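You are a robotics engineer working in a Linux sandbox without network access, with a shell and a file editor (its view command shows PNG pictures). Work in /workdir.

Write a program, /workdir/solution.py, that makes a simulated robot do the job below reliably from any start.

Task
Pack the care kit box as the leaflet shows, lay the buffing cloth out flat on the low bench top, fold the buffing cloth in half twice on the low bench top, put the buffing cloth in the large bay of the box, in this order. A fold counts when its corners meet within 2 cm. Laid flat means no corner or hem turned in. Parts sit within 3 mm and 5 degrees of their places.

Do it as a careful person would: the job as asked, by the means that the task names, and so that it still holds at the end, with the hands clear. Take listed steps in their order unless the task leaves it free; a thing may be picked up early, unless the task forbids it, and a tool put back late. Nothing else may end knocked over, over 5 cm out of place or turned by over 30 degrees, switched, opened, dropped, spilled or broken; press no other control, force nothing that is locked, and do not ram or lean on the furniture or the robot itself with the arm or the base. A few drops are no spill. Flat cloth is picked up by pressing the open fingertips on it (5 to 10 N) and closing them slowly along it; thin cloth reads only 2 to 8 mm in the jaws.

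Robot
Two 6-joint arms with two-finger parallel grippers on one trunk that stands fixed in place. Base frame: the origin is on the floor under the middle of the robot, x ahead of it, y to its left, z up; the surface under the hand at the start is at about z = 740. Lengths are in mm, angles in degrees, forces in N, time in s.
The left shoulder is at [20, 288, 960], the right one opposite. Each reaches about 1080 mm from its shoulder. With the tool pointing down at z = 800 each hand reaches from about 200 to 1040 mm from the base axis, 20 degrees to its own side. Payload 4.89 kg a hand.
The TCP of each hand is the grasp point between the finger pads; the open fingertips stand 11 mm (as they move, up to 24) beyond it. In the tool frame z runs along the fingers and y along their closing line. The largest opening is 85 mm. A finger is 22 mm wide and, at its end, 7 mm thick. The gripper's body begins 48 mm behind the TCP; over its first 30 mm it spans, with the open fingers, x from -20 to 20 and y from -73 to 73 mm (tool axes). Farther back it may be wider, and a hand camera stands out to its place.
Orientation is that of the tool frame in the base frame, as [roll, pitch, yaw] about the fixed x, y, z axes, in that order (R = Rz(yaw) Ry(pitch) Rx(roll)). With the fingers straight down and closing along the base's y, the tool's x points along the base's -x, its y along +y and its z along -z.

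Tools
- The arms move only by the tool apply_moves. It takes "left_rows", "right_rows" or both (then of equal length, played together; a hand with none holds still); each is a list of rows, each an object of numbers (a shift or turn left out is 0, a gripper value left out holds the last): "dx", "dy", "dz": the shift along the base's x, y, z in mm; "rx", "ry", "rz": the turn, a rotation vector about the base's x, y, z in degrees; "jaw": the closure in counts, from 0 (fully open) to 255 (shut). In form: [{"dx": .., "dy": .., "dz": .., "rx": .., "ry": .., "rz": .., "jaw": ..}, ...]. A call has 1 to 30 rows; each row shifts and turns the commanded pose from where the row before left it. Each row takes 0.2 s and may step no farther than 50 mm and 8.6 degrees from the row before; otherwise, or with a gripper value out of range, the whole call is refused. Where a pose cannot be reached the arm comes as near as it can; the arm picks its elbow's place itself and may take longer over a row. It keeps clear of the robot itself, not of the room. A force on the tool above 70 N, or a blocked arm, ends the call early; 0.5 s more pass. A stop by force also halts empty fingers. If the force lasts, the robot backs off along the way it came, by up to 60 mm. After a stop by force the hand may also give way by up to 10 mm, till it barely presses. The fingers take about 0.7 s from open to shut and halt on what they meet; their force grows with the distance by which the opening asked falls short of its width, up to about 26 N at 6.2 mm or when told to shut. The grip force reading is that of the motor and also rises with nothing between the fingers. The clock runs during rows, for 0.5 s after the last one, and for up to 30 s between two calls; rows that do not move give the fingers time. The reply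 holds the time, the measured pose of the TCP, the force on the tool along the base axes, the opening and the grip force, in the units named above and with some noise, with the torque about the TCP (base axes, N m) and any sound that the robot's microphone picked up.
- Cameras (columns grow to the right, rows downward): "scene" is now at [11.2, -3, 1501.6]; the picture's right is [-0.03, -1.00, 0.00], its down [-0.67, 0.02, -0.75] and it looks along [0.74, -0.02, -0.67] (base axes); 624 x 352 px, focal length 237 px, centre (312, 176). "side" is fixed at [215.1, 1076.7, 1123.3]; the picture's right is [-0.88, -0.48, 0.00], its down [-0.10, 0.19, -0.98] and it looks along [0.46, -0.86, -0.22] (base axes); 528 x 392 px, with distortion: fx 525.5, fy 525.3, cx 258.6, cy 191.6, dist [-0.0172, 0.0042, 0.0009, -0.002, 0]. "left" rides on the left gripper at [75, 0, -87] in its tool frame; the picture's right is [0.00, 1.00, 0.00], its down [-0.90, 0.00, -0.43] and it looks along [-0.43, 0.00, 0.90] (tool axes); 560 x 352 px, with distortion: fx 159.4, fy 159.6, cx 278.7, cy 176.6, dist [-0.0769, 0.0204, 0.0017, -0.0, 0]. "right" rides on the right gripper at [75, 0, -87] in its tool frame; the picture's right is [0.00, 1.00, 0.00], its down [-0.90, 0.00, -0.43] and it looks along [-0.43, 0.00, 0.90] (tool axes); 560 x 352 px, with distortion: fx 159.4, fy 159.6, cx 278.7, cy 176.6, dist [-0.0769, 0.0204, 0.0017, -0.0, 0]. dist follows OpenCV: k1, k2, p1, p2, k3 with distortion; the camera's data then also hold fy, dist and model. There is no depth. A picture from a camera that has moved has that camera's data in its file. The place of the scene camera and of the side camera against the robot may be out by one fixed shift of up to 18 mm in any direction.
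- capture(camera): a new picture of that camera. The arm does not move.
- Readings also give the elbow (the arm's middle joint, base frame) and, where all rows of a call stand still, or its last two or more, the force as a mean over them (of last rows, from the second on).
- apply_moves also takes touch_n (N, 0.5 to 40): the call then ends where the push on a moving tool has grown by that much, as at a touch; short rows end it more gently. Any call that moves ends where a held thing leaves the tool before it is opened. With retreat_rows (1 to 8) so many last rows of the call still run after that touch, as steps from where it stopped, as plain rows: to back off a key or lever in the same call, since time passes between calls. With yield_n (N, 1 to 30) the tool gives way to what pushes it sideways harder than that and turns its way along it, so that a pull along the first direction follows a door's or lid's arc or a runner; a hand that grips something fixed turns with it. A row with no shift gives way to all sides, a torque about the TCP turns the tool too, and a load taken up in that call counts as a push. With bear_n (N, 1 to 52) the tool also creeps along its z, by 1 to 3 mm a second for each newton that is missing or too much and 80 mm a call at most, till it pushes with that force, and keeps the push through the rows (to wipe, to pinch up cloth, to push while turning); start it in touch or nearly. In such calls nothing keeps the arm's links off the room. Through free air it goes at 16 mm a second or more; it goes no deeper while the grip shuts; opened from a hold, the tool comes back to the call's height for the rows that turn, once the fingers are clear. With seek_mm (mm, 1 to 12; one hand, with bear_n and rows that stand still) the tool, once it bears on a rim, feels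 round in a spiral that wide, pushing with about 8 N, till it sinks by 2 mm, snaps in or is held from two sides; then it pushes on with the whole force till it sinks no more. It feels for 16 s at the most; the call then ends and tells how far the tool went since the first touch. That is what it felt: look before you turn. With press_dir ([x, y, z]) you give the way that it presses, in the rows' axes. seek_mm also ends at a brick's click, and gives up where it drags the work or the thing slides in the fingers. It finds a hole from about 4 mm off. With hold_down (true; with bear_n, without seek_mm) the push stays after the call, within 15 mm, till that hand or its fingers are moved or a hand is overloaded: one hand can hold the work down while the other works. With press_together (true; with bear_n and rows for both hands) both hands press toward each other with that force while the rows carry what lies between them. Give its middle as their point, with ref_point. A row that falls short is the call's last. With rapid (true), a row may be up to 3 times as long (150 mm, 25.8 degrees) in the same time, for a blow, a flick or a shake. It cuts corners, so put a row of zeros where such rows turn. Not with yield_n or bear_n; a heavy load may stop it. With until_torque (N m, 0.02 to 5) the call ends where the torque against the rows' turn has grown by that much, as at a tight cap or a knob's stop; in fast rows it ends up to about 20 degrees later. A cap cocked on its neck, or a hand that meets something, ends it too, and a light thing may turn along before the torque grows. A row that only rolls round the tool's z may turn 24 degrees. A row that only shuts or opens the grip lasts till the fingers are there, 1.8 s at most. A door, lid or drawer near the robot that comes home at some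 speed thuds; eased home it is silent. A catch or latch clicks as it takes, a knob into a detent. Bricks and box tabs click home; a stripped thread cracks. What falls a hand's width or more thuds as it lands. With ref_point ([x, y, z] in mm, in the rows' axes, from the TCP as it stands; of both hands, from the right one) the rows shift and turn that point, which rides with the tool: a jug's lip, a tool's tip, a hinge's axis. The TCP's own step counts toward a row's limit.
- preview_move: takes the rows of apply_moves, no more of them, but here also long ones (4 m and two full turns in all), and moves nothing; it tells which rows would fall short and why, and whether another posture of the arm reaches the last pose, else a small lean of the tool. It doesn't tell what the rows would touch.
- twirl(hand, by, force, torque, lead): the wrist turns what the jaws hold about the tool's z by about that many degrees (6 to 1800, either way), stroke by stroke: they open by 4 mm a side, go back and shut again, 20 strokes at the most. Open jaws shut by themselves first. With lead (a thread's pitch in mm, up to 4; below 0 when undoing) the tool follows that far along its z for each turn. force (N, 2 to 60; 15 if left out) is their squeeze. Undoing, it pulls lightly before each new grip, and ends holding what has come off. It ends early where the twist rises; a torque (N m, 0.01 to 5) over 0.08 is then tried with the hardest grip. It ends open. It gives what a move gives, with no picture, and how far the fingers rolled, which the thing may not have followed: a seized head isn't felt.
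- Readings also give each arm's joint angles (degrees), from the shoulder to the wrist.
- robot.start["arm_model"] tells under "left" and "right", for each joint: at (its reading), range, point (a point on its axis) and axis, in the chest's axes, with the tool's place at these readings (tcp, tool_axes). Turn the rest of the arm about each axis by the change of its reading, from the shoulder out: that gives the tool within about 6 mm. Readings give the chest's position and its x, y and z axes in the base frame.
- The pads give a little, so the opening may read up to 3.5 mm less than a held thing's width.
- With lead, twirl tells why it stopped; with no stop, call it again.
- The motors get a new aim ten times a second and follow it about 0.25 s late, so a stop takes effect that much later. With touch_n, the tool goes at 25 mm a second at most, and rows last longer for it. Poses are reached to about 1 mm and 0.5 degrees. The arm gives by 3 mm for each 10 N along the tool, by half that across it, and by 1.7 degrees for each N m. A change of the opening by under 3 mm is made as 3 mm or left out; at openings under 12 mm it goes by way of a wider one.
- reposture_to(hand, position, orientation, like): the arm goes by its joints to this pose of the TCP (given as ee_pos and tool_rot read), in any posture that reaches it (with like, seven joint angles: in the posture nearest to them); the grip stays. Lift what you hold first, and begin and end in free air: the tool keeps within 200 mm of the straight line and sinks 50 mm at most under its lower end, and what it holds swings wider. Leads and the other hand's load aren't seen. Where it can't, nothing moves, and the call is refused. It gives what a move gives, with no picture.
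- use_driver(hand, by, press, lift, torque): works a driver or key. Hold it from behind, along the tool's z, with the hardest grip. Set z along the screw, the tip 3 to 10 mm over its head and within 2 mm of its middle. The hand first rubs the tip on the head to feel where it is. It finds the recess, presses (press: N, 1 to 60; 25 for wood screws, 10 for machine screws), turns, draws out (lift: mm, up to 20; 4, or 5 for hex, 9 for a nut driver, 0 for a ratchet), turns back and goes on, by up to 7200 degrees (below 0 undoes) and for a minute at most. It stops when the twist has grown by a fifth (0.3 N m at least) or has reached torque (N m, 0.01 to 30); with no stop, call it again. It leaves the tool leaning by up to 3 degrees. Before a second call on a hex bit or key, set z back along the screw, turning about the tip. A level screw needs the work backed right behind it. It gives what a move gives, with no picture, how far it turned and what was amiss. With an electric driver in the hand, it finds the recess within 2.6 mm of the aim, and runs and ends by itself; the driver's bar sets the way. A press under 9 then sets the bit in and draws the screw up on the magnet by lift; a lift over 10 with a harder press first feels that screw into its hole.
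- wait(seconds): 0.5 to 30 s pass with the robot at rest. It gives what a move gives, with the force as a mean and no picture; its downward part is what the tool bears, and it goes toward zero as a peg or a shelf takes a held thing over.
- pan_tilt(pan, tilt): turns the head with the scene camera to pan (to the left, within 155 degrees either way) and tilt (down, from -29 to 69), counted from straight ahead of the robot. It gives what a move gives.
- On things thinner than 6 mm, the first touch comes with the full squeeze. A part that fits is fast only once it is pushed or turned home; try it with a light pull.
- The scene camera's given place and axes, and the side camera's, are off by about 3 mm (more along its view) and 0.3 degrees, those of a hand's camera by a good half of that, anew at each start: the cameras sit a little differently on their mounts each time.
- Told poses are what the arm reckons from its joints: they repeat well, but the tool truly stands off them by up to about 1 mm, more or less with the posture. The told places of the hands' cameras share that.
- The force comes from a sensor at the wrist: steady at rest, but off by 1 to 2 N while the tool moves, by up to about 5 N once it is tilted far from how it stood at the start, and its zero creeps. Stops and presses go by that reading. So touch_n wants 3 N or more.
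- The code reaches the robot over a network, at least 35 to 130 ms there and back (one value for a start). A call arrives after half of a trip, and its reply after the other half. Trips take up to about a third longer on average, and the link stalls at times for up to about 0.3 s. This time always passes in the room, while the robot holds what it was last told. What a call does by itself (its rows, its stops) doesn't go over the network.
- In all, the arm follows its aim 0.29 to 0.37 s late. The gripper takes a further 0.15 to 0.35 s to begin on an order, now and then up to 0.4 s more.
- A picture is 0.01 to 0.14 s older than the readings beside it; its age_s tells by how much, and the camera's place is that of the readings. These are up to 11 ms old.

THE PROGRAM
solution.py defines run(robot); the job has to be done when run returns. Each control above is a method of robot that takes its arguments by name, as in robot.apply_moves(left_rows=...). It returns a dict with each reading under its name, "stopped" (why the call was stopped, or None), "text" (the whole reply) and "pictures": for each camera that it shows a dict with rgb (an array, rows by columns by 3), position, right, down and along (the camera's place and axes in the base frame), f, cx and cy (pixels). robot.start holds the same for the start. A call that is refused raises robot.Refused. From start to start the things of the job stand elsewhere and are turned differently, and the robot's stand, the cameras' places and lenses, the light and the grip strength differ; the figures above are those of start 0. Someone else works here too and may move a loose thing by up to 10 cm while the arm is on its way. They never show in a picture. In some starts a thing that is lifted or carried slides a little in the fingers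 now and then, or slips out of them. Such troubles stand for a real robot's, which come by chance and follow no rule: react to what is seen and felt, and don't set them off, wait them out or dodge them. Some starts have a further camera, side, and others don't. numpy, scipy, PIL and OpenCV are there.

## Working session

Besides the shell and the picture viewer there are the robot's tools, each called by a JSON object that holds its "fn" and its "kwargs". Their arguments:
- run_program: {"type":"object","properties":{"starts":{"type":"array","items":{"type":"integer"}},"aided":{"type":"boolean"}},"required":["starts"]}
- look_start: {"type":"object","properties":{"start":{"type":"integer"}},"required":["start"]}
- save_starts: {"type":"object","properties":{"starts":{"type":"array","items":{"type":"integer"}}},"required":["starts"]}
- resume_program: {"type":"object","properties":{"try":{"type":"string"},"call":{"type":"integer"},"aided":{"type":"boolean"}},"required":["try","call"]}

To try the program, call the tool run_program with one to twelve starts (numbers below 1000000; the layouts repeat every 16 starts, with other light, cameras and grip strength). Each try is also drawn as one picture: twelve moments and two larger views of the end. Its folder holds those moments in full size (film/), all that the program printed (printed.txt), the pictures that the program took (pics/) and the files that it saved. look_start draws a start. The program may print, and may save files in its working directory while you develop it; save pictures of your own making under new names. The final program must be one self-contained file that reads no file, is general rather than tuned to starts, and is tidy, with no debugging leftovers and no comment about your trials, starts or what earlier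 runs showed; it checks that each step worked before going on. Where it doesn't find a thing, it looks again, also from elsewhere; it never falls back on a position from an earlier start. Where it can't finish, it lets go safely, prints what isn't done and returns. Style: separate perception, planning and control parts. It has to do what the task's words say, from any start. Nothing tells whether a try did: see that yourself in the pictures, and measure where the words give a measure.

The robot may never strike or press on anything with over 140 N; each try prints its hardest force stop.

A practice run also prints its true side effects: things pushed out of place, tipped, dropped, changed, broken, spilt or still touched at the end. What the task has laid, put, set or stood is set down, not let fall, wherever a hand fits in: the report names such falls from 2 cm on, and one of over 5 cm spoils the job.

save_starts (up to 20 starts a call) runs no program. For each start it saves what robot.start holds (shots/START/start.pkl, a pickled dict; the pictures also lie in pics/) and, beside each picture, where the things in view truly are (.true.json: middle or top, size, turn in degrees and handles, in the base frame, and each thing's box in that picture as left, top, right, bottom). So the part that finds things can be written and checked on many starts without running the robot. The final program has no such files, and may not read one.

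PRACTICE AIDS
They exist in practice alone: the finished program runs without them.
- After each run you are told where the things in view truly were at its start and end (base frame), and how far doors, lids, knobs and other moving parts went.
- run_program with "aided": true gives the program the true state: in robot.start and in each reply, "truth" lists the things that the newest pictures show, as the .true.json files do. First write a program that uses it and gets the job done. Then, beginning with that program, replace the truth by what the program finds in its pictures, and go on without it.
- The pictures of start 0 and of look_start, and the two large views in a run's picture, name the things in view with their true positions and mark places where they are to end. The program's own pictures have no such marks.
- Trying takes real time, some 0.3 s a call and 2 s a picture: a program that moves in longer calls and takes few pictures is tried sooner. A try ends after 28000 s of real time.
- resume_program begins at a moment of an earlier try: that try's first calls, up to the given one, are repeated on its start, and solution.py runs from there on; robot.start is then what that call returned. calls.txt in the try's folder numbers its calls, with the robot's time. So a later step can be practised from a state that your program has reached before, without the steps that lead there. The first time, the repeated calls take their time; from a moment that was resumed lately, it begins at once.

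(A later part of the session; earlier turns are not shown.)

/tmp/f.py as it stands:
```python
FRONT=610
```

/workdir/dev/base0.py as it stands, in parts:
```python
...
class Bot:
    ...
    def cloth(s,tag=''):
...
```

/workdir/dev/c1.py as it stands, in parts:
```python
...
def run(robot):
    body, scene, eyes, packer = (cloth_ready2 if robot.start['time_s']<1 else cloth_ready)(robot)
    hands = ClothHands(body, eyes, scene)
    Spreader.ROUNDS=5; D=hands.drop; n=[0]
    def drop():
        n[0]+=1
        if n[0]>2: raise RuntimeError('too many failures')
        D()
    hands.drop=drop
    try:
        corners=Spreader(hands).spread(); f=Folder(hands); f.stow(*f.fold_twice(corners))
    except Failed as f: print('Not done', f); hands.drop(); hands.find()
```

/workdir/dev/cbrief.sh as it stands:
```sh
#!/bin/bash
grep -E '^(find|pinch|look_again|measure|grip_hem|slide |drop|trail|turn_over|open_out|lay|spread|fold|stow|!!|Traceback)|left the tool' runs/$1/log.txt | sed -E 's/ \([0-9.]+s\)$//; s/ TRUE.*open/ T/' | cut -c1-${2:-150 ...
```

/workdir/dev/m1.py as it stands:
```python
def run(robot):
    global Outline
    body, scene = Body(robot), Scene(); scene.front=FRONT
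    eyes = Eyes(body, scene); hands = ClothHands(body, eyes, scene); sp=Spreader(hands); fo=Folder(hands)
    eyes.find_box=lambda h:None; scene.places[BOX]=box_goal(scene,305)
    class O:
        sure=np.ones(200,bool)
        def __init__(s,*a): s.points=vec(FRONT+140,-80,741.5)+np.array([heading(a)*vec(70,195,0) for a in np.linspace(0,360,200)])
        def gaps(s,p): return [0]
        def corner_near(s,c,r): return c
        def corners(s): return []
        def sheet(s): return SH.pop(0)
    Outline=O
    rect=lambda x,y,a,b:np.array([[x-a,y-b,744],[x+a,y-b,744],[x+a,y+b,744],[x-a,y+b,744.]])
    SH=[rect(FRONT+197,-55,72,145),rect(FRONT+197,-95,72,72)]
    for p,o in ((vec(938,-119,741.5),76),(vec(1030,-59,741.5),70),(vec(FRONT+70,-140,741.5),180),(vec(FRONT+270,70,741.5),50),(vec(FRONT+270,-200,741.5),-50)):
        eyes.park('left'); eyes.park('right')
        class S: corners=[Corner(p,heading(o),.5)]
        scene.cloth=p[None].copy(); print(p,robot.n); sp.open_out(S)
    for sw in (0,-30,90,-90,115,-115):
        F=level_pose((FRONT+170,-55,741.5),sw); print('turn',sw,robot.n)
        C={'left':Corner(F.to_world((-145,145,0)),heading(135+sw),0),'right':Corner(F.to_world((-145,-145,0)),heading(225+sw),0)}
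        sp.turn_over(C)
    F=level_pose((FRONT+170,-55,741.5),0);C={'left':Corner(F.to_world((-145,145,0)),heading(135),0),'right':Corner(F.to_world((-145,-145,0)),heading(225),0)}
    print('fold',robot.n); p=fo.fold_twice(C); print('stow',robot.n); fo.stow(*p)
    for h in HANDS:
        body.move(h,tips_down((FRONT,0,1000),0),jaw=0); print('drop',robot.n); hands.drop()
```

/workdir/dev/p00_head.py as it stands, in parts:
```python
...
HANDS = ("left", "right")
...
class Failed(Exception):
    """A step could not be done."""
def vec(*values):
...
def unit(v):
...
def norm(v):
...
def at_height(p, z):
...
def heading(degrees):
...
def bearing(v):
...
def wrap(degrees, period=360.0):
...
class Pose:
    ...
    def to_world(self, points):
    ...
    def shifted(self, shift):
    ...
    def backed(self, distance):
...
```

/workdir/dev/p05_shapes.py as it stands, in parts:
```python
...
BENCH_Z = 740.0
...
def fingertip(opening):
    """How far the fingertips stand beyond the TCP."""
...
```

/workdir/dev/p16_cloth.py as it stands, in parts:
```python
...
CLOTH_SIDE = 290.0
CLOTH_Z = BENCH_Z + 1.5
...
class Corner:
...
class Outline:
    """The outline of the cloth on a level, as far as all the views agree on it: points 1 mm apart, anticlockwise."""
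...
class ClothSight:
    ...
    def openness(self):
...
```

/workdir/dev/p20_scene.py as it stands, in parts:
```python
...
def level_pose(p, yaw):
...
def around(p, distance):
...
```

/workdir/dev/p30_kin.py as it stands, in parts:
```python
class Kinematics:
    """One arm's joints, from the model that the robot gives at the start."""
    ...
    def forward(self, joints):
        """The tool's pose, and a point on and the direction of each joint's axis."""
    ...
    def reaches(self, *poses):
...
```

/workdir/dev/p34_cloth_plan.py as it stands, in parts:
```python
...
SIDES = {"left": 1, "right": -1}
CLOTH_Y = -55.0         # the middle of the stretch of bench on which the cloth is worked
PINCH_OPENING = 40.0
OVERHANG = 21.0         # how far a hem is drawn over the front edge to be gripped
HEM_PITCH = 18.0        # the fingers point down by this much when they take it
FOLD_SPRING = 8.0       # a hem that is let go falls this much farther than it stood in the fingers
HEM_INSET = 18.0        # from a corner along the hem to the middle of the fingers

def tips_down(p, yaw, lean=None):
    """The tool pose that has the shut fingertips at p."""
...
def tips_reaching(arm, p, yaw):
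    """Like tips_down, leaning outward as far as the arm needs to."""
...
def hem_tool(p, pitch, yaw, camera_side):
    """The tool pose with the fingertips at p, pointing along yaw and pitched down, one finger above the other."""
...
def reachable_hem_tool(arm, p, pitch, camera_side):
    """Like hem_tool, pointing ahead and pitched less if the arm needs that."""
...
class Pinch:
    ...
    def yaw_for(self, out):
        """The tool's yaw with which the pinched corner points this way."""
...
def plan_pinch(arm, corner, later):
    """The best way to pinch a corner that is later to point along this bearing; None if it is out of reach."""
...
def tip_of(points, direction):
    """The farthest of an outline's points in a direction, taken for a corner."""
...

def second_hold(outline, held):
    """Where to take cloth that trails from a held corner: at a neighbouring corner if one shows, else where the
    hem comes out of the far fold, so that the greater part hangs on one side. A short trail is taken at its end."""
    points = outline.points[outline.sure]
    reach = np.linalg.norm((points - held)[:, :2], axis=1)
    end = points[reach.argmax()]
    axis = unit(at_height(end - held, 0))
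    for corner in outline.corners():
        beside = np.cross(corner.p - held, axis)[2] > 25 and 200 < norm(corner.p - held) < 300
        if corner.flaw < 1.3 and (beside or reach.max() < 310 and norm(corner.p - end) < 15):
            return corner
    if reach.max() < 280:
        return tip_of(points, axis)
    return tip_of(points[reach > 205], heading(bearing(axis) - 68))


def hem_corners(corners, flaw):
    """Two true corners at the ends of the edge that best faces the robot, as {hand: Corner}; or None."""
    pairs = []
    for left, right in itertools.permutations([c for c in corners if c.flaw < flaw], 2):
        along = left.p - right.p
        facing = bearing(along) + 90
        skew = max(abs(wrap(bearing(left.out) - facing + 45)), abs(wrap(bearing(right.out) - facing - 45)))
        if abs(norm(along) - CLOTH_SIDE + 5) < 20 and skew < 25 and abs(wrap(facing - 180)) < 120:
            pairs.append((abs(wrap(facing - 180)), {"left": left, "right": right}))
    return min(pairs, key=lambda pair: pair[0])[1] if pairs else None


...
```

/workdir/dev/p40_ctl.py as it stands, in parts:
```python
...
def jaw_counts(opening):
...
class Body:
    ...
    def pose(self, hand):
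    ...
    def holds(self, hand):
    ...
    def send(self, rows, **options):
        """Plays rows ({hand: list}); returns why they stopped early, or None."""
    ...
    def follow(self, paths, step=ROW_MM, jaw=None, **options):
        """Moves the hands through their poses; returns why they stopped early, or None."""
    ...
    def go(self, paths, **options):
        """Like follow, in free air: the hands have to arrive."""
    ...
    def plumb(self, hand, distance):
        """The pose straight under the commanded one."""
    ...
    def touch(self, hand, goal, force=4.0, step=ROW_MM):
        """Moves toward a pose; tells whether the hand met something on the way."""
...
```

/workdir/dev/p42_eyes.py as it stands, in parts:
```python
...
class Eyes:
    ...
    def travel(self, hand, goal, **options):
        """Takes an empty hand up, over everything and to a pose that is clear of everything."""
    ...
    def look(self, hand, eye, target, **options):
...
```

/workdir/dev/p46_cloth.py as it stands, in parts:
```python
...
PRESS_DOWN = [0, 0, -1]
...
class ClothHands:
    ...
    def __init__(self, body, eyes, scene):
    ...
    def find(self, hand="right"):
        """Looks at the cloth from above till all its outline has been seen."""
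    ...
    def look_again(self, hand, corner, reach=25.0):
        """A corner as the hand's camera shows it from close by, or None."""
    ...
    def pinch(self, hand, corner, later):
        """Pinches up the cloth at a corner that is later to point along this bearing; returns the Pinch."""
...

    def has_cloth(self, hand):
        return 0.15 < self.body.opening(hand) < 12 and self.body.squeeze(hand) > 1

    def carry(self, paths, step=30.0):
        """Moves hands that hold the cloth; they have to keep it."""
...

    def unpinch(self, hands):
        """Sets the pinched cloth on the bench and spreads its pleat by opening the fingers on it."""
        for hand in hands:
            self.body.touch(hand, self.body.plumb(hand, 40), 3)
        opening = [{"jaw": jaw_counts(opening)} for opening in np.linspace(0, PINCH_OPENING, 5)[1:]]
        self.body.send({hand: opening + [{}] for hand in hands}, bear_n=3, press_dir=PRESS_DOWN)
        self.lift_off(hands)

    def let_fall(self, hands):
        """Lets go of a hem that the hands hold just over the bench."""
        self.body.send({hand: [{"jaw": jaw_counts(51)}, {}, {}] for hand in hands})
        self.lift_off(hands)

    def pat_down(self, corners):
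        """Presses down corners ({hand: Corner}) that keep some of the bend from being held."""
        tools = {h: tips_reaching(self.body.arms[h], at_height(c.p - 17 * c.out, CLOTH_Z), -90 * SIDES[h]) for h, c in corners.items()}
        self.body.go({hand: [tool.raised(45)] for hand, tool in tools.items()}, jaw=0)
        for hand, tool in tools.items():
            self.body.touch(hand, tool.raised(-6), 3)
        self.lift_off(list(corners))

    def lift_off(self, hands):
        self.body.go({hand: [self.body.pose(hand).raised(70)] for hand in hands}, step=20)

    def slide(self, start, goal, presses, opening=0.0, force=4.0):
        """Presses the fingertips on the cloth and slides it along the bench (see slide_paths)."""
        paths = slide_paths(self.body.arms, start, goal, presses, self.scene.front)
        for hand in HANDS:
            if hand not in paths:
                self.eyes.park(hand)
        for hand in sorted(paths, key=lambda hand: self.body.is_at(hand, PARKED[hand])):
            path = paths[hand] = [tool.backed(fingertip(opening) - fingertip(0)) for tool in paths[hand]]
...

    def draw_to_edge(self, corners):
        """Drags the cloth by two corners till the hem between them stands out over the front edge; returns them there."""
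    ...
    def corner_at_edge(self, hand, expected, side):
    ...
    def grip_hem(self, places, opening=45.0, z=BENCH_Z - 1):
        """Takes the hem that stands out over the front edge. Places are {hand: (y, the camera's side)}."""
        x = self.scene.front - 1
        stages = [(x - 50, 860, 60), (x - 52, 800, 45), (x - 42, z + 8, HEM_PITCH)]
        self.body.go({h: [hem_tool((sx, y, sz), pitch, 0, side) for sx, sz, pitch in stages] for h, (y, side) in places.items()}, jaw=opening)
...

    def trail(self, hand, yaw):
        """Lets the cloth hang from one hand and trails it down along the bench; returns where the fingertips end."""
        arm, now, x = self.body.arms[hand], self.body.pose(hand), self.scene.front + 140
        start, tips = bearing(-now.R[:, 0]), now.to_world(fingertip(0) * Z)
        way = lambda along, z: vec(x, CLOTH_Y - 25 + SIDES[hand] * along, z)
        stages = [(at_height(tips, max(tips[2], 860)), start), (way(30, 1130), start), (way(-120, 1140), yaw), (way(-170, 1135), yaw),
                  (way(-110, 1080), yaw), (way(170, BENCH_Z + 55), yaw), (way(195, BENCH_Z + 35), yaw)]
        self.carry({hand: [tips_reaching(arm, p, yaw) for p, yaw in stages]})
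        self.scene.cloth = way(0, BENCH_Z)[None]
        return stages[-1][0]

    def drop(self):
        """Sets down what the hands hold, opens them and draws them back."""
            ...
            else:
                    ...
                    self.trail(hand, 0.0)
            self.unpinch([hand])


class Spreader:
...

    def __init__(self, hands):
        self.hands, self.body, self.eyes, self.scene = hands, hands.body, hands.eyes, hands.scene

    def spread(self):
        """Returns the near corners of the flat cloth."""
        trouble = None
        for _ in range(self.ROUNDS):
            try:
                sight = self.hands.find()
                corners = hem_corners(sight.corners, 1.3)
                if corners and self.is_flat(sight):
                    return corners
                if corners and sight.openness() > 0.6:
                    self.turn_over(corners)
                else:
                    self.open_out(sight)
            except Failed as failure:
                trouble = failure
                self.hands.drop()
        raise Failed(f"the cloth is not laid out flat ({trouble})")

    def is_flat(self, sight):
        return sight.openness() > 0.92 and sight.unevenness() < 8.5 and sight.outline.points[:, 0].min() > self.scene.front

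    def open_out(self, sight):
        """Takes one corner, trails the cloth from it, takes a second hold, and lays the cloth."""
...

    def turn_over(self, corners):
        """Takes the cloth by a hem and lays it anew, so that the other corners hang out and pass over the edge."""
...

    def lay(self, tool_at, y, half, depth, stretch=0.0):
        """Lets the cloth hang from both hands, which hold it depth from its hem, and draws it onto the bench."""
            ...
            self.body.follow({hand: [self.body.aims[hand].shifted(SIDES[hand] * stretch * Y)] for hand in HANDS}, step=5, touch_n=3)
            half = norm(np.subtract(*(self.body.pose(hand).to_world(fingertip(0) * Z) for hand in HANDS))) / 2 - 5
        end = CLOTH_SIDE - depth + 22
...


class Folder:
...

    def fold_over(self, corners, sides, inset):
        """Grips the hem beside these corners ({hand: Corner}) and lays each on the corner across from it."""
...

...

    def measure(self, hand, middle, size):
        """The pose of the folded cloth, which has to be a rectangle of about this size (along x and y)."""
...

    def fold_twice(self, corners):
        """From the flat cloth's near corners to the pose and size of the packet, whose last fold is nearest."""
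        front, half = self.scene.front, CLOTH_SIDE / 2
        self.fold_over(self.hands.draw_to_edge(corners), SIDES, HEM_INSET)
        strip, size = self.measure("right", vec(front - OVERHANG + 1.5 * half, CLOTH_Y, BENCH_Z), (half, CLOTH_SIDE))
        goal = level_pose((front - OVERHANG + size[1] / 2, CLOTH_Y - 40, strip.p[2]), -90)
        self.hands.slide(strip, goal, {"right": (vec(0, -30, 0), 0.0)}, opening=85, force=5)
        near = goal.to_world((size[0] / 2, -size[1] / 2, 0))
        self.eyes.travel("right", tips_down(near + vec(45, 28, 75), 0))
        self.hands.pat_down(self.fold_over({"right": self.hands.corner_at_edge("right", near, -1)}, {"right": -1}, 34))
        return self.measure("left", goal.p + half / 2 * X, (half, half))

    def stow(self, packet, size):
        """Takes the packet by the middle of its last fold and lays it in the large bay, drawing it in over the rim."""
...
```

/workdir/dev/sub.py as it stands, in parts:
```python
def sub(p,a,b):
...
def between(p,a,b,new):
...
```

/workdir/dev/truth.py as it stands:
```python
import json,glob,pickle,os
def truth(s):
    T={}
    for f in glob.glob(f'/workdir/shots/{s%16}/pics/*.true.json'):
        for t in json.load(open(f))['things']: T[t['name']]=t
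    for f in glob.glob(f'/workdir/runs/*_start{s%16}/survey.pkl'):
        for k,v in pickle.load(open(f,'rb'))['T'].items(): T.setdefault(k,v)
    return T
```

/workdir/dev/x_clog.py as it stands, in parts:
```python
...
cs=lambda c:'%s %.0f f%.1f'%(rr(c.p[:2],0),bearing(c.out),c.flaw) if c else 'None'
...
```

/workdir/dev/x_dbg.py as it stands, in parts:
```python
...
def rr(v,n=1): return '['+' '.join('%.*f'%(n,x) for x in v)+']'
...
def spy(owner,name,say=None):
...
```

View /tmp/a.png

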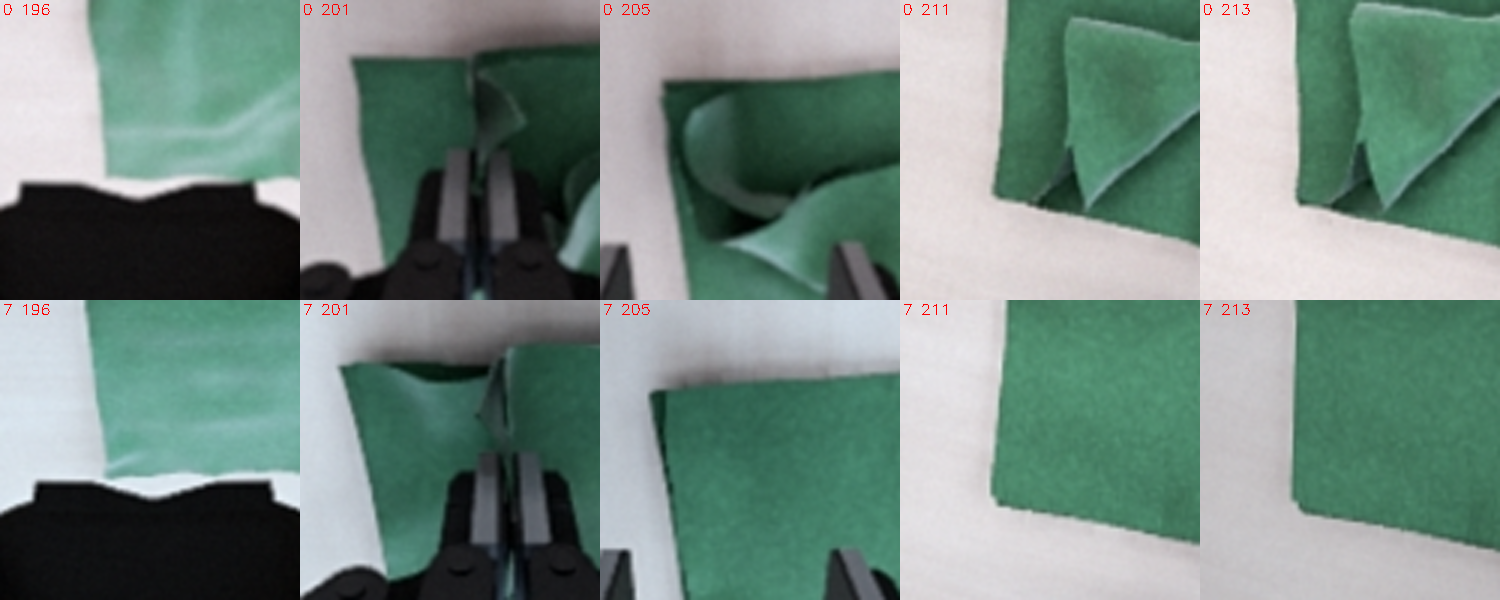

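```bash
cd /workdir; cat dev/p30_kin.py; cat > /tmp/v.py <<'E'
exec(open('/workdir/dev/lib.py').read())
st=pickle.load(open('/workdir/shots/0/start.pkl','rb'))
arm=Kinematics(st,'right')
for y in (-60,-140,-220):
  for x in (740,770,800,830,860,890,930):
    ok=[p for p in range(60,160,5) if arm.reaches(hem_tool((x,y,751),p,0,-1),hem_tool((x-15,y,775),p,0,-1))]
    print(y,x,max(ok),end=' | ')
  print()
E
python3 /tmp/v.py; sed -n 1,60p dev/p32_plan.py
```

```text
class Kinematics:
    """One arm's joints, from the model that the robot gives at the start."""
    ACTIVE = [0, 1, 3, 4, 5, 6]
    MARGIN = vec(5, 5, 14, 5, 5, 4)

    def __init__(self, start, hand):
        model = start["arm_model"][hand]
        chest = Pose(vec(*start["chest position"]), np.array(start["chest axes"], float).T)
        pick = lambda key: np.array(model[key], float)[self.ACTIVE]
        self.rest, self.range = pick("at"), pick("range")
        self.points = chest.to_world(pick("point"))
        self.axes = np.array([chest.R @ unit(a) for a in pick("axis")])
        axes = Rotation.from_matrix(np.array(model["tool_axes"], float).T).as_matrix()
        self.tool = chest @ Pose(vec(*model["tcp"]), axes)
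        self.base = self.points[0]

    def forward(self, joints):
        """The tool's pose, and a point on and the direction of each joint's axis."""
        link, points, axes = Pose(np.zeros(3), np.eye(3)), [], []
        for point, axis, angle in zip(self.points, self.axes, joints - self.rest):
            points.append(link.to_world(point))
            axes.append(link.R @ axis)
            R = turn(axis * angle)
            link = link @ Pose(point - R @ point, R)
        return link @ self.tool, np.array(points), np.array(axes)

    def solve(self, pose):
        """Joint angles for a tool pose, in the arm's usual posture, or None if it is out of reach."""
        joints = self.rest.copy()
        joints[0] += self.axes[0, 2] * wrap(bearing(pose.p - self.base) - bearing(self.tool.p - self.base))
        for _ in range(40):
            now, points, axes = self.forward(joints)
            swing = np.cross(now.R[:, 2], pose.R[:, 2])
            swing = unit(swing) * math.radians(angle_between(now.R[:, 2], pose.R[:, 2]))
            error = np.r_[pose.p - now.p, 300 * swing]
            if norm(error) < 0.3:
                roll = turn_of(pose.R @ now.R.T) @ axes[5]
                joints[5] = wrap(joints[5] + roll)
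                inside = (joints >= self.range[:, 0] + self.MARGIN) & (joints <= self.range[:, 1] - self.MARGIN)
                return joints if inside.all() and 15 < joints[4] < 165 else None
            across = axes[:5] - np.outer(axes[:5] @ now.R[:, 2], now.R[:, 2])
            jacobian = np.hstack([np.cross(axes[:5], now.p - points[:5]), 300 * across]).T
            step = np.degrees(np.linalg.solve(jacobian.T @ jacobian + 25 * np.eye(5), jacobian.T @ error))
            joints[:5] += step * min(1.0, 20 / max(np.abs(step).max(), 1e-9))
            joints[2] = max(joints[2], 3.0)
        return None

    def reaches(self, *poses):
        return all(self.solve(pose) is not None for pose in poses)

-60 740 120 | -60 770 115 | -60 800 110 | -60 830 100 | -60 860 95 | -60 890 90 | -60 930 80 | 
-140 740 125 | -140 770 120 | -140 800 115 | -140 830 110 | -140 860 100 | -140 890 95 | -140 930 90 | 
-220 740 130 | -220 770 125 | -220 800 120 | -220 830 115 | -220 860 105 | -220 890 100 | -220 930 95 | 


# ======================================================================================
# Planning: where to look from, how to hold a part and where to set it down
# ======================================================================================
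CLEAR_Z = 900.0         # a TCP this high passes over everything on the bench
APPROACH = 30.0         # the last stretch to and from a part runs along the fingers


def viewpoint(arm, now, eye, target, yaws=range(-180, 180, 30)):
    """A reachable tool pose that puts the hand's camera near eye, with target in the clear part of its picture."""
    outward, options = unit(at_height(eye - arm.base, 0)), []
    for drawn_in, lean, yaw in itertools.product((0, 25, 50, 90, 140), (0, 10, 20, 30), yaws):
        R, place = tool_down(eye, yaw, lean * outward).R, eye - drawn_in * outward
        p = place - R @ CAMERA
        p[2] = max(p[2], CLEAR_Z - 10 + 55 * abs(R[2, 1]))
        x, y, z = (target - p) @ R - CAMERA
        ahead, aside = math.degrees(math.atan2(-x, z)), math.degrees(math.atan2(y, z))
        cost = drawn_in / 15 + lean / 10 + ((ahead - 3) / 14) ** 2 + (aside / 45) ** 2
        options.append((cost + norm(turn_of(R @ now.R.T)) / 70 + abs(yaw) / 200, Pose(p, R)))
    for _, pose in sorted(options, key=lambda option: option[0]):
        if arm.reaches(pose):
            return pose
    raise Failed("a place can't be looked at")


@dataclass(eq=False)
class Hold:
    """A way to hold a part."""
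    tool: Pose          # in the part's frame
    width: float
    cost: float


def hold_at(point, pointing, closing, width, cost, inset=6.0):
    """The hold that has a point of the part between the pads, inset short of the fingertips."""
    R = frame_from(vec(*pointing), closing)
    return Hold(Pose(vec(*point) - (fingertip(width) - inset) * R[:, 2], R), width, cost)


def slanted(degrees):
    return math.sin(math.radians(degrees)), 0, -math.cos(math.radians(degrees))


GRIP_LEVELS = {BOTTLE: (46, 54), TIN: (32,), APPLICATOR: (43,), CORK: (39, 45)}     # above the foot, from above
UPEND_LEVELS = {BOTTLE: (46, 36), TIN: (22,), APPLICATOR: (44,), CORK: (30, 38, 24)}


def round_holds(part, slants, levels):
    """Holds across a round part, the fingers slanting from its axis."""
    holds = []
    for (number, slant), (rank, level) in itertools.product(enumerate(slants), enumerate(levels)):
        z = level - part.height / 2
        radius = float(part.radius_at(z))
        insets = (6.0,) if abs(slant) < 45 else (radius - 3, radius - 7, radius - 9)
        holds += [hold_at((0, 0, z), slanted(slant), Y, 2 * radius, 0.3 * (number + rank + i), inset) for i, inset in enumerate(insets)]
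    return holds


def top_holds(part, exact):
```

```bash
cd /workdir/dev; python3 - <<'E'
from sub import *
between('p46_cloth.py','    def pat_down(self','    def lift_off(self','')
between('p46_cloth.py','    def let_fall(self','    def lift_off(self','''    def let_fall(self, hands):
        """Lets go of a hem that the hands hold just over the bench."""
        self.body.send({hand: [{"jaw": jaw_counts(42)}, {}, {}] for hand in hands})
        self.body.follow({hand: [self.body.pose(hand).backed(25)] for hand in hands}, step=10)
        self.lift_off(hands)

''')
between('p46_cloth.py','    def spread(self):','    def is_flat(self','''    def spread(self):
        """Returns the near corners of the flat cloth."""
        trouble = None
        for _ in range(self.ROUNDS):
            try:
                sight = self.hands.find()
                corners = hem_corners(sight.corners, 1.3 if sight.openness() < 0.75 else 2.3)
                if corners and self.is_flat(sight):
                    return corners
                if corners and sight.openness() > 0.6:
                    self.turn_over(corners)
                else:
                    self.open_out(first_hold(sight))
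            except Failed as failure:
                trouble = failure
                self.hands.drop()
        raise Failed(f"the cloth is not laid out flat ({trouble})")

''')
between('p46_cloth.py','    def open_out(self','    def turn_over(self','''    def open_out(self, corner):
        """The right hand takes a corner and trails the cloth from it; the left one works its way to the next corner."""
        if plan_pinch(self.body.arms["right"], corner, -90) is None:
            start = level_pose(corner.p - 45 * corner.out, 0)
            goal = start.shifted(130 * unit(vec(self.scene.front + 100, CLOTH_Y, start.p[2]) - start.p))
            self.hands.slide(start, goal, {"right": (np.zeros(3), 0.0)})
            return
        right = self.hands.pinch("right", corner, -90)
        self.hands.trail("right", right.yaw_for(-90))
        held = self.hands.tips("right")
        second = second_hold(self.look_beside(held + 250 * Y), held)
        self.hang_between(right, second, bearing(second.out) + 90 - bearing(second.p - held))
        held = self.hands.tips("right")
        outline = self.look_beside(held + vec(-170, 220, 0))
        neighbour = next_corner(outline, held)
        if neighbour and not hem_corners(outline.corners(), 1.3):
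            self.hang_between(right, neighbour, 75)
        self.hands.unpinch("right")

    def look_beside(self, p):
        """The outline of the cloth that the right hand holds."""
        p = at_height(p, BENCH_Z)
        outline = Outline([self.eyes.look("left", at_height(p, 1040), p, yaws=(0, 30, -30))], around(p, 230))
        if not outline:
            raise Failed("the held cloth is out of sight")
        return outline

    def hang_between(self, right, place, out):
        """The left hand takes the cloth at this place, which is to point along out, lays it with the right hand and lets go."""
        yaws = {"left": self.hands.pinch("left", place, out).yaw_for(out), "right": right.yaw_for(-70)}
        self.lay(lambda hand, p, _: tips_reaching(self.body.arms[hand], p, yaws[hand]), CLOTH_Y - 25, 100, 25, stretch=80)
        self.hands.unpinch("left")

''')
between('p46_cloth.py','    def unpinch(self','    def let_fall(self','''    def unpinch(self, hand):
        """Sets the pinched cloth on the bench and spreads its pleat by opening the fingers on it."""
        self.body.touch(hand, self.body.plumb(hand, 40), 3)
        opening = [{"jaw": jaw_counts(opening)} for opening in np.linspace(0, PINCH_OPENING, 5)[1:]]
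        self.body.send({hand: opening + [{}]}, bear_n=3, press_dir=PRESS_DOWN)
        self.lift_off([hand])

''')
sub('p46_cloth.py','self.unpinch([hand])','self.unpinch(hand)')
sub('p46_cloth.py','''    def has_cloth(self''','''    def tips(self, hand):
        return self.body.pose(hand).to_world(fingertip(0) * Z)

    def has_cloth(self''')
between('p46_cloth.py','    def trail(self','    def drop(self','''    def trail(self, hand, yaw):
        """Lets the cloth hang from one hand and trails it down along the bench."""
        start, tips = bearing(-self.body.pose(hand).R[:, 0]), self.tips(hand)
        way = lambda along, z: vec(self.scene.front + 140, CLOTH_Y - 25 + SIDES[hand] * along, z)
        stages = [(at_height(tips, max(tips[2], 860)), start), (way(30, 1130), start), (way(-120, 1140), yaw), (way(-170, 1135), yaw),
                  (way(-110, 1080), yaw), (way(170, BENCH_Z + 55), yaw), (way(195, BENCH_Z + 35), yaw)]
        self.carry({hand: [tips_reaching(self.body.arms[hand], p, yaw) for p, yaw in stages]})
        self.scene.cloth = way(0, BENCH_Z)[None]

''')
sub('p46_cloth.py','norm(np.subtract(*(self.body.pose(hand).to_world(fingertip(0) * Z) for hand in HANDS))) / 2 - 5','norm(self.hands.tips("left") - self.hands.tips("right")) / 2 - 5')
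between('p46_cloth.py','    ARC = (','    def __init__(self, hands):\n        self.hands, self.body, self.eyes, self.scene = hands, hands.body, hands.eyes, hands.scene\n\n    def fold_over','\n')
between('p46_cloth.py','    def fold_over(self','    def measure(self','''    def fold_over(self, corners, fold):
        """Grips the hem beside these corners ({hand: Corner}) and lays each on the corner across from it; returns the last of those."""
        tips = self.hands.grip_hem({h: (c.p[1] - SIDES[h] * fold.inset, SIDES[h]) for h, c in corners.items()})
        path = lambda hand, origin, stages: [reachable_hem_tool(self.body.arms[hand], at_height(origin + x * X, z), pitch, SIDES[hand]) for x, z, pitch in stages]
        self.hands.carry({hand: path(hand, tips[hand], fold.rise) for hand in corners}, step=20)
        paths = {}
        for hand, corner in corners.items():
            target = Corner(at_height(corner.p + (CLOTH_SIDE - fold.drawn) * X, CLOTH_Z + 1), heading(45 * SIDES[hand]), 0.0)
            target = self.hands.look_again(hand, target, 40) or target
            depth, aside, _ = tips[hand] - corner.p
            paths[hand] = path(hand, target.p + vec(-depth - fold.spring, aside, 0), fold.fall)
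        self.hands.carry(paths, step=12)
        self.hands.let_fall(list(corners))
        return target.p

''')
between('p46_cloth.py','    def fold_twice(self','    def stow(self','''    def fold_twice(self, corners):
        """From the flat cloth's near corners to the pose and size of the packet, whose last fold is nearest."""
        half = CLOTH_SIDE / 2
        far_right = self.fold_over(self.hands.draw_to_edge(corners), FIRST_FOLD)
        strip, size = self.measure("right", far_right + vec(-half / 2, half, 0), (half, CLOTH_SIDE))
        goal = level_pose((self.scene.front - OVERHANG + size[1] / 2, CLOTH_Y - 115, strip.p[2]), -90)
        self.hands.slide(strip, goal, {"right": (vec(0, -30, 0), 0.0)}, opening=85, force=5)
        near = goal.to_world((size[0] / 2, -size[1] / 2, 0))
        self.eyes.travel("right", tips_down(near + vec(45, 28, 75), 0))
        far_right = self.fold_over({"right": self.hands.corner_at_edge("right", near, -1)}, SECOND_FOLD)
        return self.measure("left", far_right + vec(-half / 2, half / 2, 0), (half, half))

''')
between('p34_cloth_plan.py','@dataclass\nclass HemGrip',None,'''@dataclass
class Fold:
    """How a hem that stands out over the front edge is laid on the far one. Stages are (x, z, pitch) of the fingertips."""
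    inset: float        # from the corner along the hem to the middle of the fingers
    rise: tuple         # stages up to where the far corner is looked at, x from the front edge
    drawn: float        # how far they draw the cloth toward the robot
    fall: tuple         # the last stages, x from where the fingertips end
    spring: float       # the hem falls this much farther than it stood in the fingers


FIRST_FOLD = Fold(HEM_INSET, ((0, 755, HEM_PITCH), (39, 790, 30), (108, 850, 55), (152, 845, 70), (224, 772, 84)), 0, ((0, 751, 86),), 8)
# One hand folds the strip. It draws it near, where the fingers can tip past the vertical, so that the loose corner falls forward.
SECOND_FOLD = Fold(46, ((-2, 755, 20), (-18, 775, 35), (-39, 835, 65), (10, 852, 92), (75, 838, 112)), 100, ((-22, 790, 120), (0, 758, 120)), 4)
''')
sub('p34_cloth_plan.py','FOLD_SPRING = 8.0       # a hem that is let go falls this much farther than it stood in the fingers\n','')
between('p34_cloth_plan.py','def second_hold(','def hem_corners(','''def first_hold(sight):
    """The place of the cloth that most likely is a true corner. Of cloth that has been laid, the nearest one hung lowest."""
    nearest, laid = sight.outline.points[:, 0].min(), sight.openness() > 0.33
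    corners = [corner for corner in sight.corners if corner.flaw < 2]
    return min(corners, key=lambda c: c.flaw + laid * (c.p[0] - nearest) / 40, default=tip_of(sight.outline.points, -X))


def second_hold(outline, held):
    """Where to take cloth that trails from a held corner: at a neighbouring corner if one shows, else where the
    hem comes out of the far fold, so that the greater part hangs on one side."""
    points = outline.points[outline.sure]
    reach = np.linalg.norm((points - held)[:, :2], axis=1)
    axis = unit(at_height(points[reach.argmax()] - held, 0))
    for corner in outline.corners():
        if corner.flaw < 1.3 and np.cross(corner.p - held, axis)[2] > 25 and 200 < norm(corner.p - held) < 300:
            return corner
    return tip_of(points[reach > min(205, reach.max() - 30)], heading(bearing(axis) - 68))


def next_corner(outline, held):
    """Of laid cloth that is held by its far right corner, the corner at the other end of the right hem; or None."""
    fits = lambda way: 225 < norm(way) < 300 and abs(wrap(bearing(way) - 158)) < 35
    return next((corner for corner in outline.corners() if corner.flaw < 2 and fits(corner.p - held)), None)


''')
s=open('x_clog.py').read(); s=s[:s.index('_pat=')]
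s+="spy(globals(),'next_corner',lambda r,o,h:'%s held %s | %s'%(cs(r),rr(h,0),' | '.join(map(cs,o.corners()[:4]))))\n"
open('x_clog.py','w').write(s)
s=open('m1.py').read().replace("sp.open_out(S)","sp.open_out(S.corners[0])").replace("def corners(s): return []","def corners(s): return [Corner(vec(FRONT+70,-90,741.5),heading(195),.5)]").replace("rect(FRONT+197,-95,72,72)","rect(FRONT+97,-170,72,72)")
open('m1.py','w').write(s)
E
sed -i 's/\^(find|pinch|/^(find|next_corner|pinch|/' cbrief.sh
cd ..; for F in 610 660; do echo FRONT=$F > /tmp/f.py; dev/build.sh /tmp/f.py dev/m1.py; python3 dev/mock.py 0 | tail -8; done; cat dev/mock.py
```

```text
turn 115 262
turn -115 279
fold 296
UNREACHABLE call 321 right [ 544. -196.  754.] [ 0.95 -0.   -0.31]
stow 331
drop 345
drop 354
mock ok: calls 362 time 847
fold 296
UNREACHABLE call 298 right [ 948. -181.  900.] [ 0.07  0.   -1.  ]
UNREACHABLE call 328 right [ 826. -196.  872.] [-0.44  0.   -0.9 ]
UNREACHABLE call 329 right [ 826. -196.  900.] [-0.44  0.   -0.9 ]
stow 331
drop 345
drop 354
mock ok: calls 362 time 845
"""Kinematic mock robot to catch script bugs offline. usage: mock.py start"""
import sys,pickle,os,numpy as np,copy
os.chdir('/tmp'); sys.path.insert(0,'/workdir/dev')
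from truth import truth
G={}; exec(compile(open('/workdir/solution.py').read(),'solution.py','exec'),G)
from scipy.spatial.transform import Rotation
class Mock:
    class Refused(Exception): pass
    def __init__(s,n):
        s.start=pickle.load(open(f'/workdir/shots/{n}/start.pkl','rb')); s.T=list(truth(n).values()); s.start['truth']=s.T
        s.K={h:G['Kinematics'](s.start,h) for h in G['HANDS']}; s.r=dict(s.start); s.t=0; s.n=0
        s.P={h:G['Pose'](np.array(s.start[h+'_ee_pos']),Rotation.from_euler('xyz',s.start[h+'_tool_rot'],degrees=True).as_matrix()) for h in s.K}
    def apply_moves(s,left_rows=None,right_rows=None,**o):
        s.n+=1
        for h,rows in (('left',left_rows),('right',right_rows)):
            if not rows: continue
            assert 1<=len(rows)<=30
            bad=None
            for r in rows:
                d=np.array([r.get(k,0) for k in ('dx','dy','dz')],float); w=np.array([r.get(k,0) for k in ('rx','ry','rz')],float)
                assert np.linalg.norm(d)<=50 and np.linalg.norm(w)<=8.6,(d,w)
                s.P[h]=G['Pose'](s.P[h].p+d,G['turn'](w)@s.P[h].R); q=s.K[h].solve(s.P[h])
                if q is None: bad=s.P[h]
                else:
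                    if abs(q[5]-s.r[h+'_joint angles'][6])>60: print('ROLL JUMP',h,s.n)
                    s.r[h+'_joint angles']=list(np.insert(q,2,0))
                if 'jaw' in r: s.r[h+'_opening']=max(85-r['jaw']/2.95,2.); s.r[h+'_finger_force']=25
            if bad: print('UNREACHABLE call',s.n,h,bad.p.round(),bad.R[:,2].round(2))
            s.r[h+'_ee_pos']=list(s.P[h].p); s.r[h+'_tool_rot']=list(Rotation.from_matrix(s.P[h].R).as_euler('xyz',degrees=True))
        s.t+=.2*len(left_rows or right_rows)+.6; s.r.update(time_s=round(s.t,1),stopped=None,text=''); return dict(s.r)
    def wait(s,seconds): s.t+=seconds; return dict(s.r,stopped=None)
    def pan_tilt(s,pan,tilt): return dict(s.r,stopped=None)
    def capture(s,camera):
        p=dict(s.start['pictures'].get(camera,s.start['pictures']['scene']))
        if camera in s.P:
            P=s.P[camera]; p.update(position=list(P.to_world([75,0,-87])),right=list(P.R@[0,1,0]),down=list(P.R@[-.9026,0,-.4305]),along=list(P.R@[-.4305,0,.9026]))
        return dict(pictures={camera:p},truth=s.T)
m=Mock(int(sys.argv[1])); G['run'](m); print('mock ok: calls',m.n,'time',round(m.t))
```

```bash
cd /workdir/dev; python3 - <<'E'
from sub import *
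between('p46_cloth.py','        self.body.follow({hand: [self.body.pose(hand).backed(25)]','    def slide(self','''        self.lift_off(hands)

    def lift_off(self, hands):
        poses = {hand: self.body.pose(hand) for hand in hands}
        self.body.go({h: [pose.backed(24), tips_reaching(self.body.arms[h], self.tips(h) + 70 * Z, bearing(-pose.R[:, 0]))] for h, pose in poses.items()}, step=16)

''')
sub('p46_cloth.py','(x - 42, z + 8, HEM_PITCH)]','(x - 42, z + 12, HEM_PITCH + 3)]')
E
cd ..; for F in 610 660; do echo FRONT=$F > /tmp/f.py; dev/build.sh /tmp/f.py dev/m1.py; python3 dev/mock.py 0 | grep -vE '^(turn|drop|\[)'; done; sed -i 's/Spreader.ROUNDS=5/Spreader.ROUNDS=5/' dev/c1.py; dev/build.sh dev/c1.py dev/x_dbg.py dev/x_clog.py; python3 -c "import solution"
```

```text
fold 290
stow 323
mock ok: calls 354 time 845
UNREACHABLE call 42 right [ 947. -255.  900.] [ 0. -0. -1.]
UNREACHABLE call 82 right [ 947. -255.  900.] [-0.  0. -1.]
UNREACHABLE call 121 right [ 947. -255.  900.] [ 0.  0. -1.]
UNREACHABLE call 161 right [ 947. -255.  900.] [ 0.  0. -1.]
UNREACHABLE call 200 right [ 947. -255.  900.] [ 0.  0. -1.]
fold 290
stow 323
mock ok: calls 354 time 844
```

{"fn": "run_program", "kwargs": {"starts": [1,6,11,15], "aided": true}}

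```text
start 1: the program ran to its end; ended at 452 s after 209 calls; force stops 0; side effects: none; picture: runs/036_start1/film.png
truly, at the start (base frame, mm): care kit box middle [834.0, 56.0, 756.0], turned 132.0 degrees; box divider middle [647.0, -458.0, 762.0], turned -92.0 degrees; well rack middle [740.0, -544.0, 767.0], turned -92.0 degrees; board oil bottle middle [837.0, -602.0, 794.0], turned -126.0 degrees; beeswax tin middle [863.0, -399.0, 759.0], turned 3.0 degrees; wax applicator middle [909.0, -591.0, 776.0], turned -44.0 degrees; sanding cork middle [990.0, -432.0, 753.0], turned 94.0 degrees; buffing cloth middle [812.0, -236.0, 757.0], its own corners [[689.0, -256.0, 741.0], [796.0, -256.0, 741.0], [923.0, -152.0, 741.0], [819.0, -302.0, 741.0]], 22% lying open; low bench top top [1010.0, -200.0, 740.0], turned -90.0 degrees; large bay of the box top [857.0, 77.0, 746.0], turned 132.0 degrees; care kit job board middle [795.0, -546.0, 750.0], turned -92.0 degrees
truly, at the end (base frame, mm): care kit box middle [771.0, 305.0, 756.0], turned 91.0 degrees; box divider middle [647.0, -458.0, 762.0], turned -92.0 degrees; well rack middle [740.0, -544.0, 767.0], turned -92.0 degrees; board oil bottle middle [837.0, -602.0, 794.0], turned -126.0 degrees; beeswax tin middle [863.0, -399.0, 759.0], turned 3.0 degrees; wax applicator middle [909.0, -591.0, 776.0], turned -44.0 degrees; sanding cork middle [990.0, -432.0, 753.0], turned 94.0 degrees; buffing cloth middle [701.0, -76.0, 737.0], its own corners [[795.0, -252.0, 741.0], [605.0, -164.0, 655.0], [606.0, 97.0, 742.0], [871.0, 25.0, 741.0]], 80% lying open; low bench top top [1010.0, -200.0, 740.0], turned -90.0 degrees; large bay of the box top [802.0, 305.0, 746.0],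 turned 91.0 degrees; care kit job board middle [795.0, -546.0, 750.0], turned -92.0 degrees
Not done the cloth is not laid out flat (the cloth's hem is not at the edge)
CRASH RuntimeError: too many failures

start 6: the program ran to its end; ended at 522 s after 237 calls; force stops 0; side effects: none; picture: runs/036_start6/film.png
truly, at the start (base frame, mm): care kit box middle [782.0, 24.0, 756.0], turned 12.0 degrees; box divider middle [669.0, -543.0, 765.0], turned -89.0 degrees; well rack middle [714.0, -568.0, 767.0], turned 90.0 degrees; board oil bottle middle [938.0, -548.0, 794.0], turned -9.0 degrees; beeswax tin middle [814.0, -538.0, 769.0], turned 119.0 degrees; wax applicator middle [874.0, -361.0, 754.0], turned 10.0 degrees; sanding cork middle [937.0, -627.0, 776.0], turned -27.0 degrees; buffing cloth middle [822.0, -204.0, 760.0], its own corners [[710.0, -232.0, 741.0], [809.0, -236.0, 741.0], [927.0, -127.0, 741.0], [797.0, -251.0, 768.0]], 20% lying open; low bench top top [1010.0, -200.0, 740.0], turned -90.0 degrees; large bay of the box top [789.0, -6.0, 746.0], turned 12.0 degrees; care kit job board middle [794.0, -540.0, 750.0], turned -89.0 degrees
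truly, at the end (base frame, mm): care kit box middle [772.0, 306.0, 756.0], turned 91.0 degrees; box divider middle [669.0, -543.0, 765.0], turned -89.0 degrees; well rack middle [714.0, -568.0, 767.0], turned 90.0 degrees; board oil bottle middle [938.0, -548.0, 794.0], turned -9.0 degrees; beeswax tin middle [814.0, -538.0, 769.0], turned 119.0 degrees; wax applicator middle [874.0, -361.0, 754.0], turned 10.0 degrees; sanding cork middle [937.0, -627.0, 776.0], turned -27.0 degrees; buffing cloth middle [799.0, 314.0, 751.0], its own corners [[734.0, 238.0, 749.0], [738.0, 250.0, 767.0], [723.0, 249.0, 747.0], [735.0, 242.0, 748.0]], 26% lying open; low bench top top [1010.0, -200.0, 740.0], turned -90.0 degrees; large bay of the box top [803.0, 306.0, 746.0], turned 91.0 degrees; mdf backing board middle [1130.0, 350.0, 749.0], turned -90.0 degrees; care kit job board middle [794.0, -540.0, 750.0], turned -89.0 degrees

start 11: the program ran to its end; ended at 441 s after 202 calls; force stops 0; side effects: none; picture: runs/036_start11/film.png
truly, at the start (base frame, mm): care kit box middle [786.0, -10.0, 756.0], turned 20.0 degrees; box divider middle [668.0, -475.0, 758.0], turned 86.0 degrees; well rack middle [750.0, -585.0, 767.0], turned -90.0 degrees; board oil bottle middle [863.0, -410.0, 758.0], turned -4.0 degrees; beeswax tin middle [826.0, -594.0, 769.0], turned 78.0 degrees; wax applicator middle [911.0, -411.0, 755.0], turned -169.0 degrees; sanding cork middle [993.0, -537.0, 753.0], turned -100.0 degrees; buffing cloth middle [818.0, -245.0, 757.0], its own corners [[681.0, -264.0, 747.0], [806.0, -286.0, 741.0], [906.0, -170.0, 741.0], [812.0, -205.0, 741.0]], 23% lying open; low bench top top [1010.0, -250.0, 740.0], turned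 -90.0 degrees; large bay of the box top [797.0, -39.0, 746.0], turned 20.0 degrees; care kit job board middle [805.0, -585.0, 750.0], turned -90.0 degrees
truly, at the end (base frame, mm): care kit box middle [771.0, 305.0, 756.0], turned 90.0 degrees; box divider middle [668.0, -475.0, 758.0], turned 86.0 degrees; well rack middle [750.0, -585.0, 767.0], turned -90.0 degrees; board oil bottle middle [863.0, -410.0, 758.0], turned -4.0 degrees; beeswax tin middle [826.0, -594.0, 769.0], turned 78.0 degrees; wax applicator middle [911.0, -411.0, 755.0], turned -169.0 degrees; sanding cork middle [993.0, -537.0, 753.0], turned -100.0 degrees; buffing cloth middle [800.0, 314.0, 752.0], its own corners [[747.0, 252.0, 747.0], [730.0, 249.0, 761.0], [731.0, 238.0, 747.0], [738.0, 246.0, 747.0]], 24% lying open; low bench top top [1010.0, -250.0, 740.0], turned -90.0 degrees; large bay of the box top [802.0, 305.0, 746.0], turned 90.0 degrees; mdf backing board middle [1130.0, 300.0, 749.0], turned -90.0 degrees; care kit job board middle [805.0, -585.0, 750.0], turned -90.0 degrees

start 15: the program ran to its end; ended at 525 s after 230 calls; force stops 0; side effects: none; picture: runs/036_start15/film.png
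truly, at the start (base frame, mm): care kit box middle [902.0, 113.0, 756.0], turned -175.0 degrees; box divider middle [730.0, -461.0, 765.0], turned -90.0 degrees; well rack middle [800.0, -461.0, 767.0], turned -90.0 degrees; board oil bottle middle [994.0, -483.0, 794.0], turned -178.0 degrees; beeswax tin middle [872.0, -396.0, 769.0], turned -162.0 degrees; wax applicator middle [948.0, -375.0, 776.0], turned -30.0 degrees; sanding cork middle [910.0, -520.0, 776.0], turned 63.0 degrees; buffing cloth middle [916.0, -147.0, 758.0], its own corners [[793.0, -154.0, 741.0], [906.0, -176.0, 741.0], [1030.0, -59.0, 741.0], [893.0, -207.0, 741.0]], 28% lying open; low bench top top [1060.0, -150.0, 740.0], turned -90.0 degrees; large bay of the box top [899.0, 144.0, 746.0], turned -175.0 degrees
truly, at the end (base frame, mm): care kit box middle [821.0, 305.0, 756.0], turned 90.0 degrees; box divider middle [730.0, -461.0, 765.0], turned -90.0 degrees; well rack middle [800.0, -461.0, 767.0], turned -90.0 degrees; board oil bottle middle [994.0, -483.0, 794.0], turned -178.0 degrees; beeswax tin middle [872.0, -396.0, 769.0], turned -162.0 degrees; wax applicator middle [948.0, -375.0, 776.0], turned -30.0 degrees; sanding cork middle [910.0, -520.0, 776.0], turned 63.0 degrees; buffing cloth middle [851.0, 312.0, 751.0], its own corners [[798.0, 222.0, 756.0], [780.0, 258.0, 749.0], [776.0, 258.0, 751.0], [806.0, 231.0, 749.0]], 26% lying open; low bench top top [1060.0, -150.0, 740.0], turned -90.0 degrees; large bay of the box top [852.0, 305.0, 746.0], turned 90.0 degrees; mdf backing board middle [1180.0, 400.0, 749.0], turned -90.0 degrees
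```

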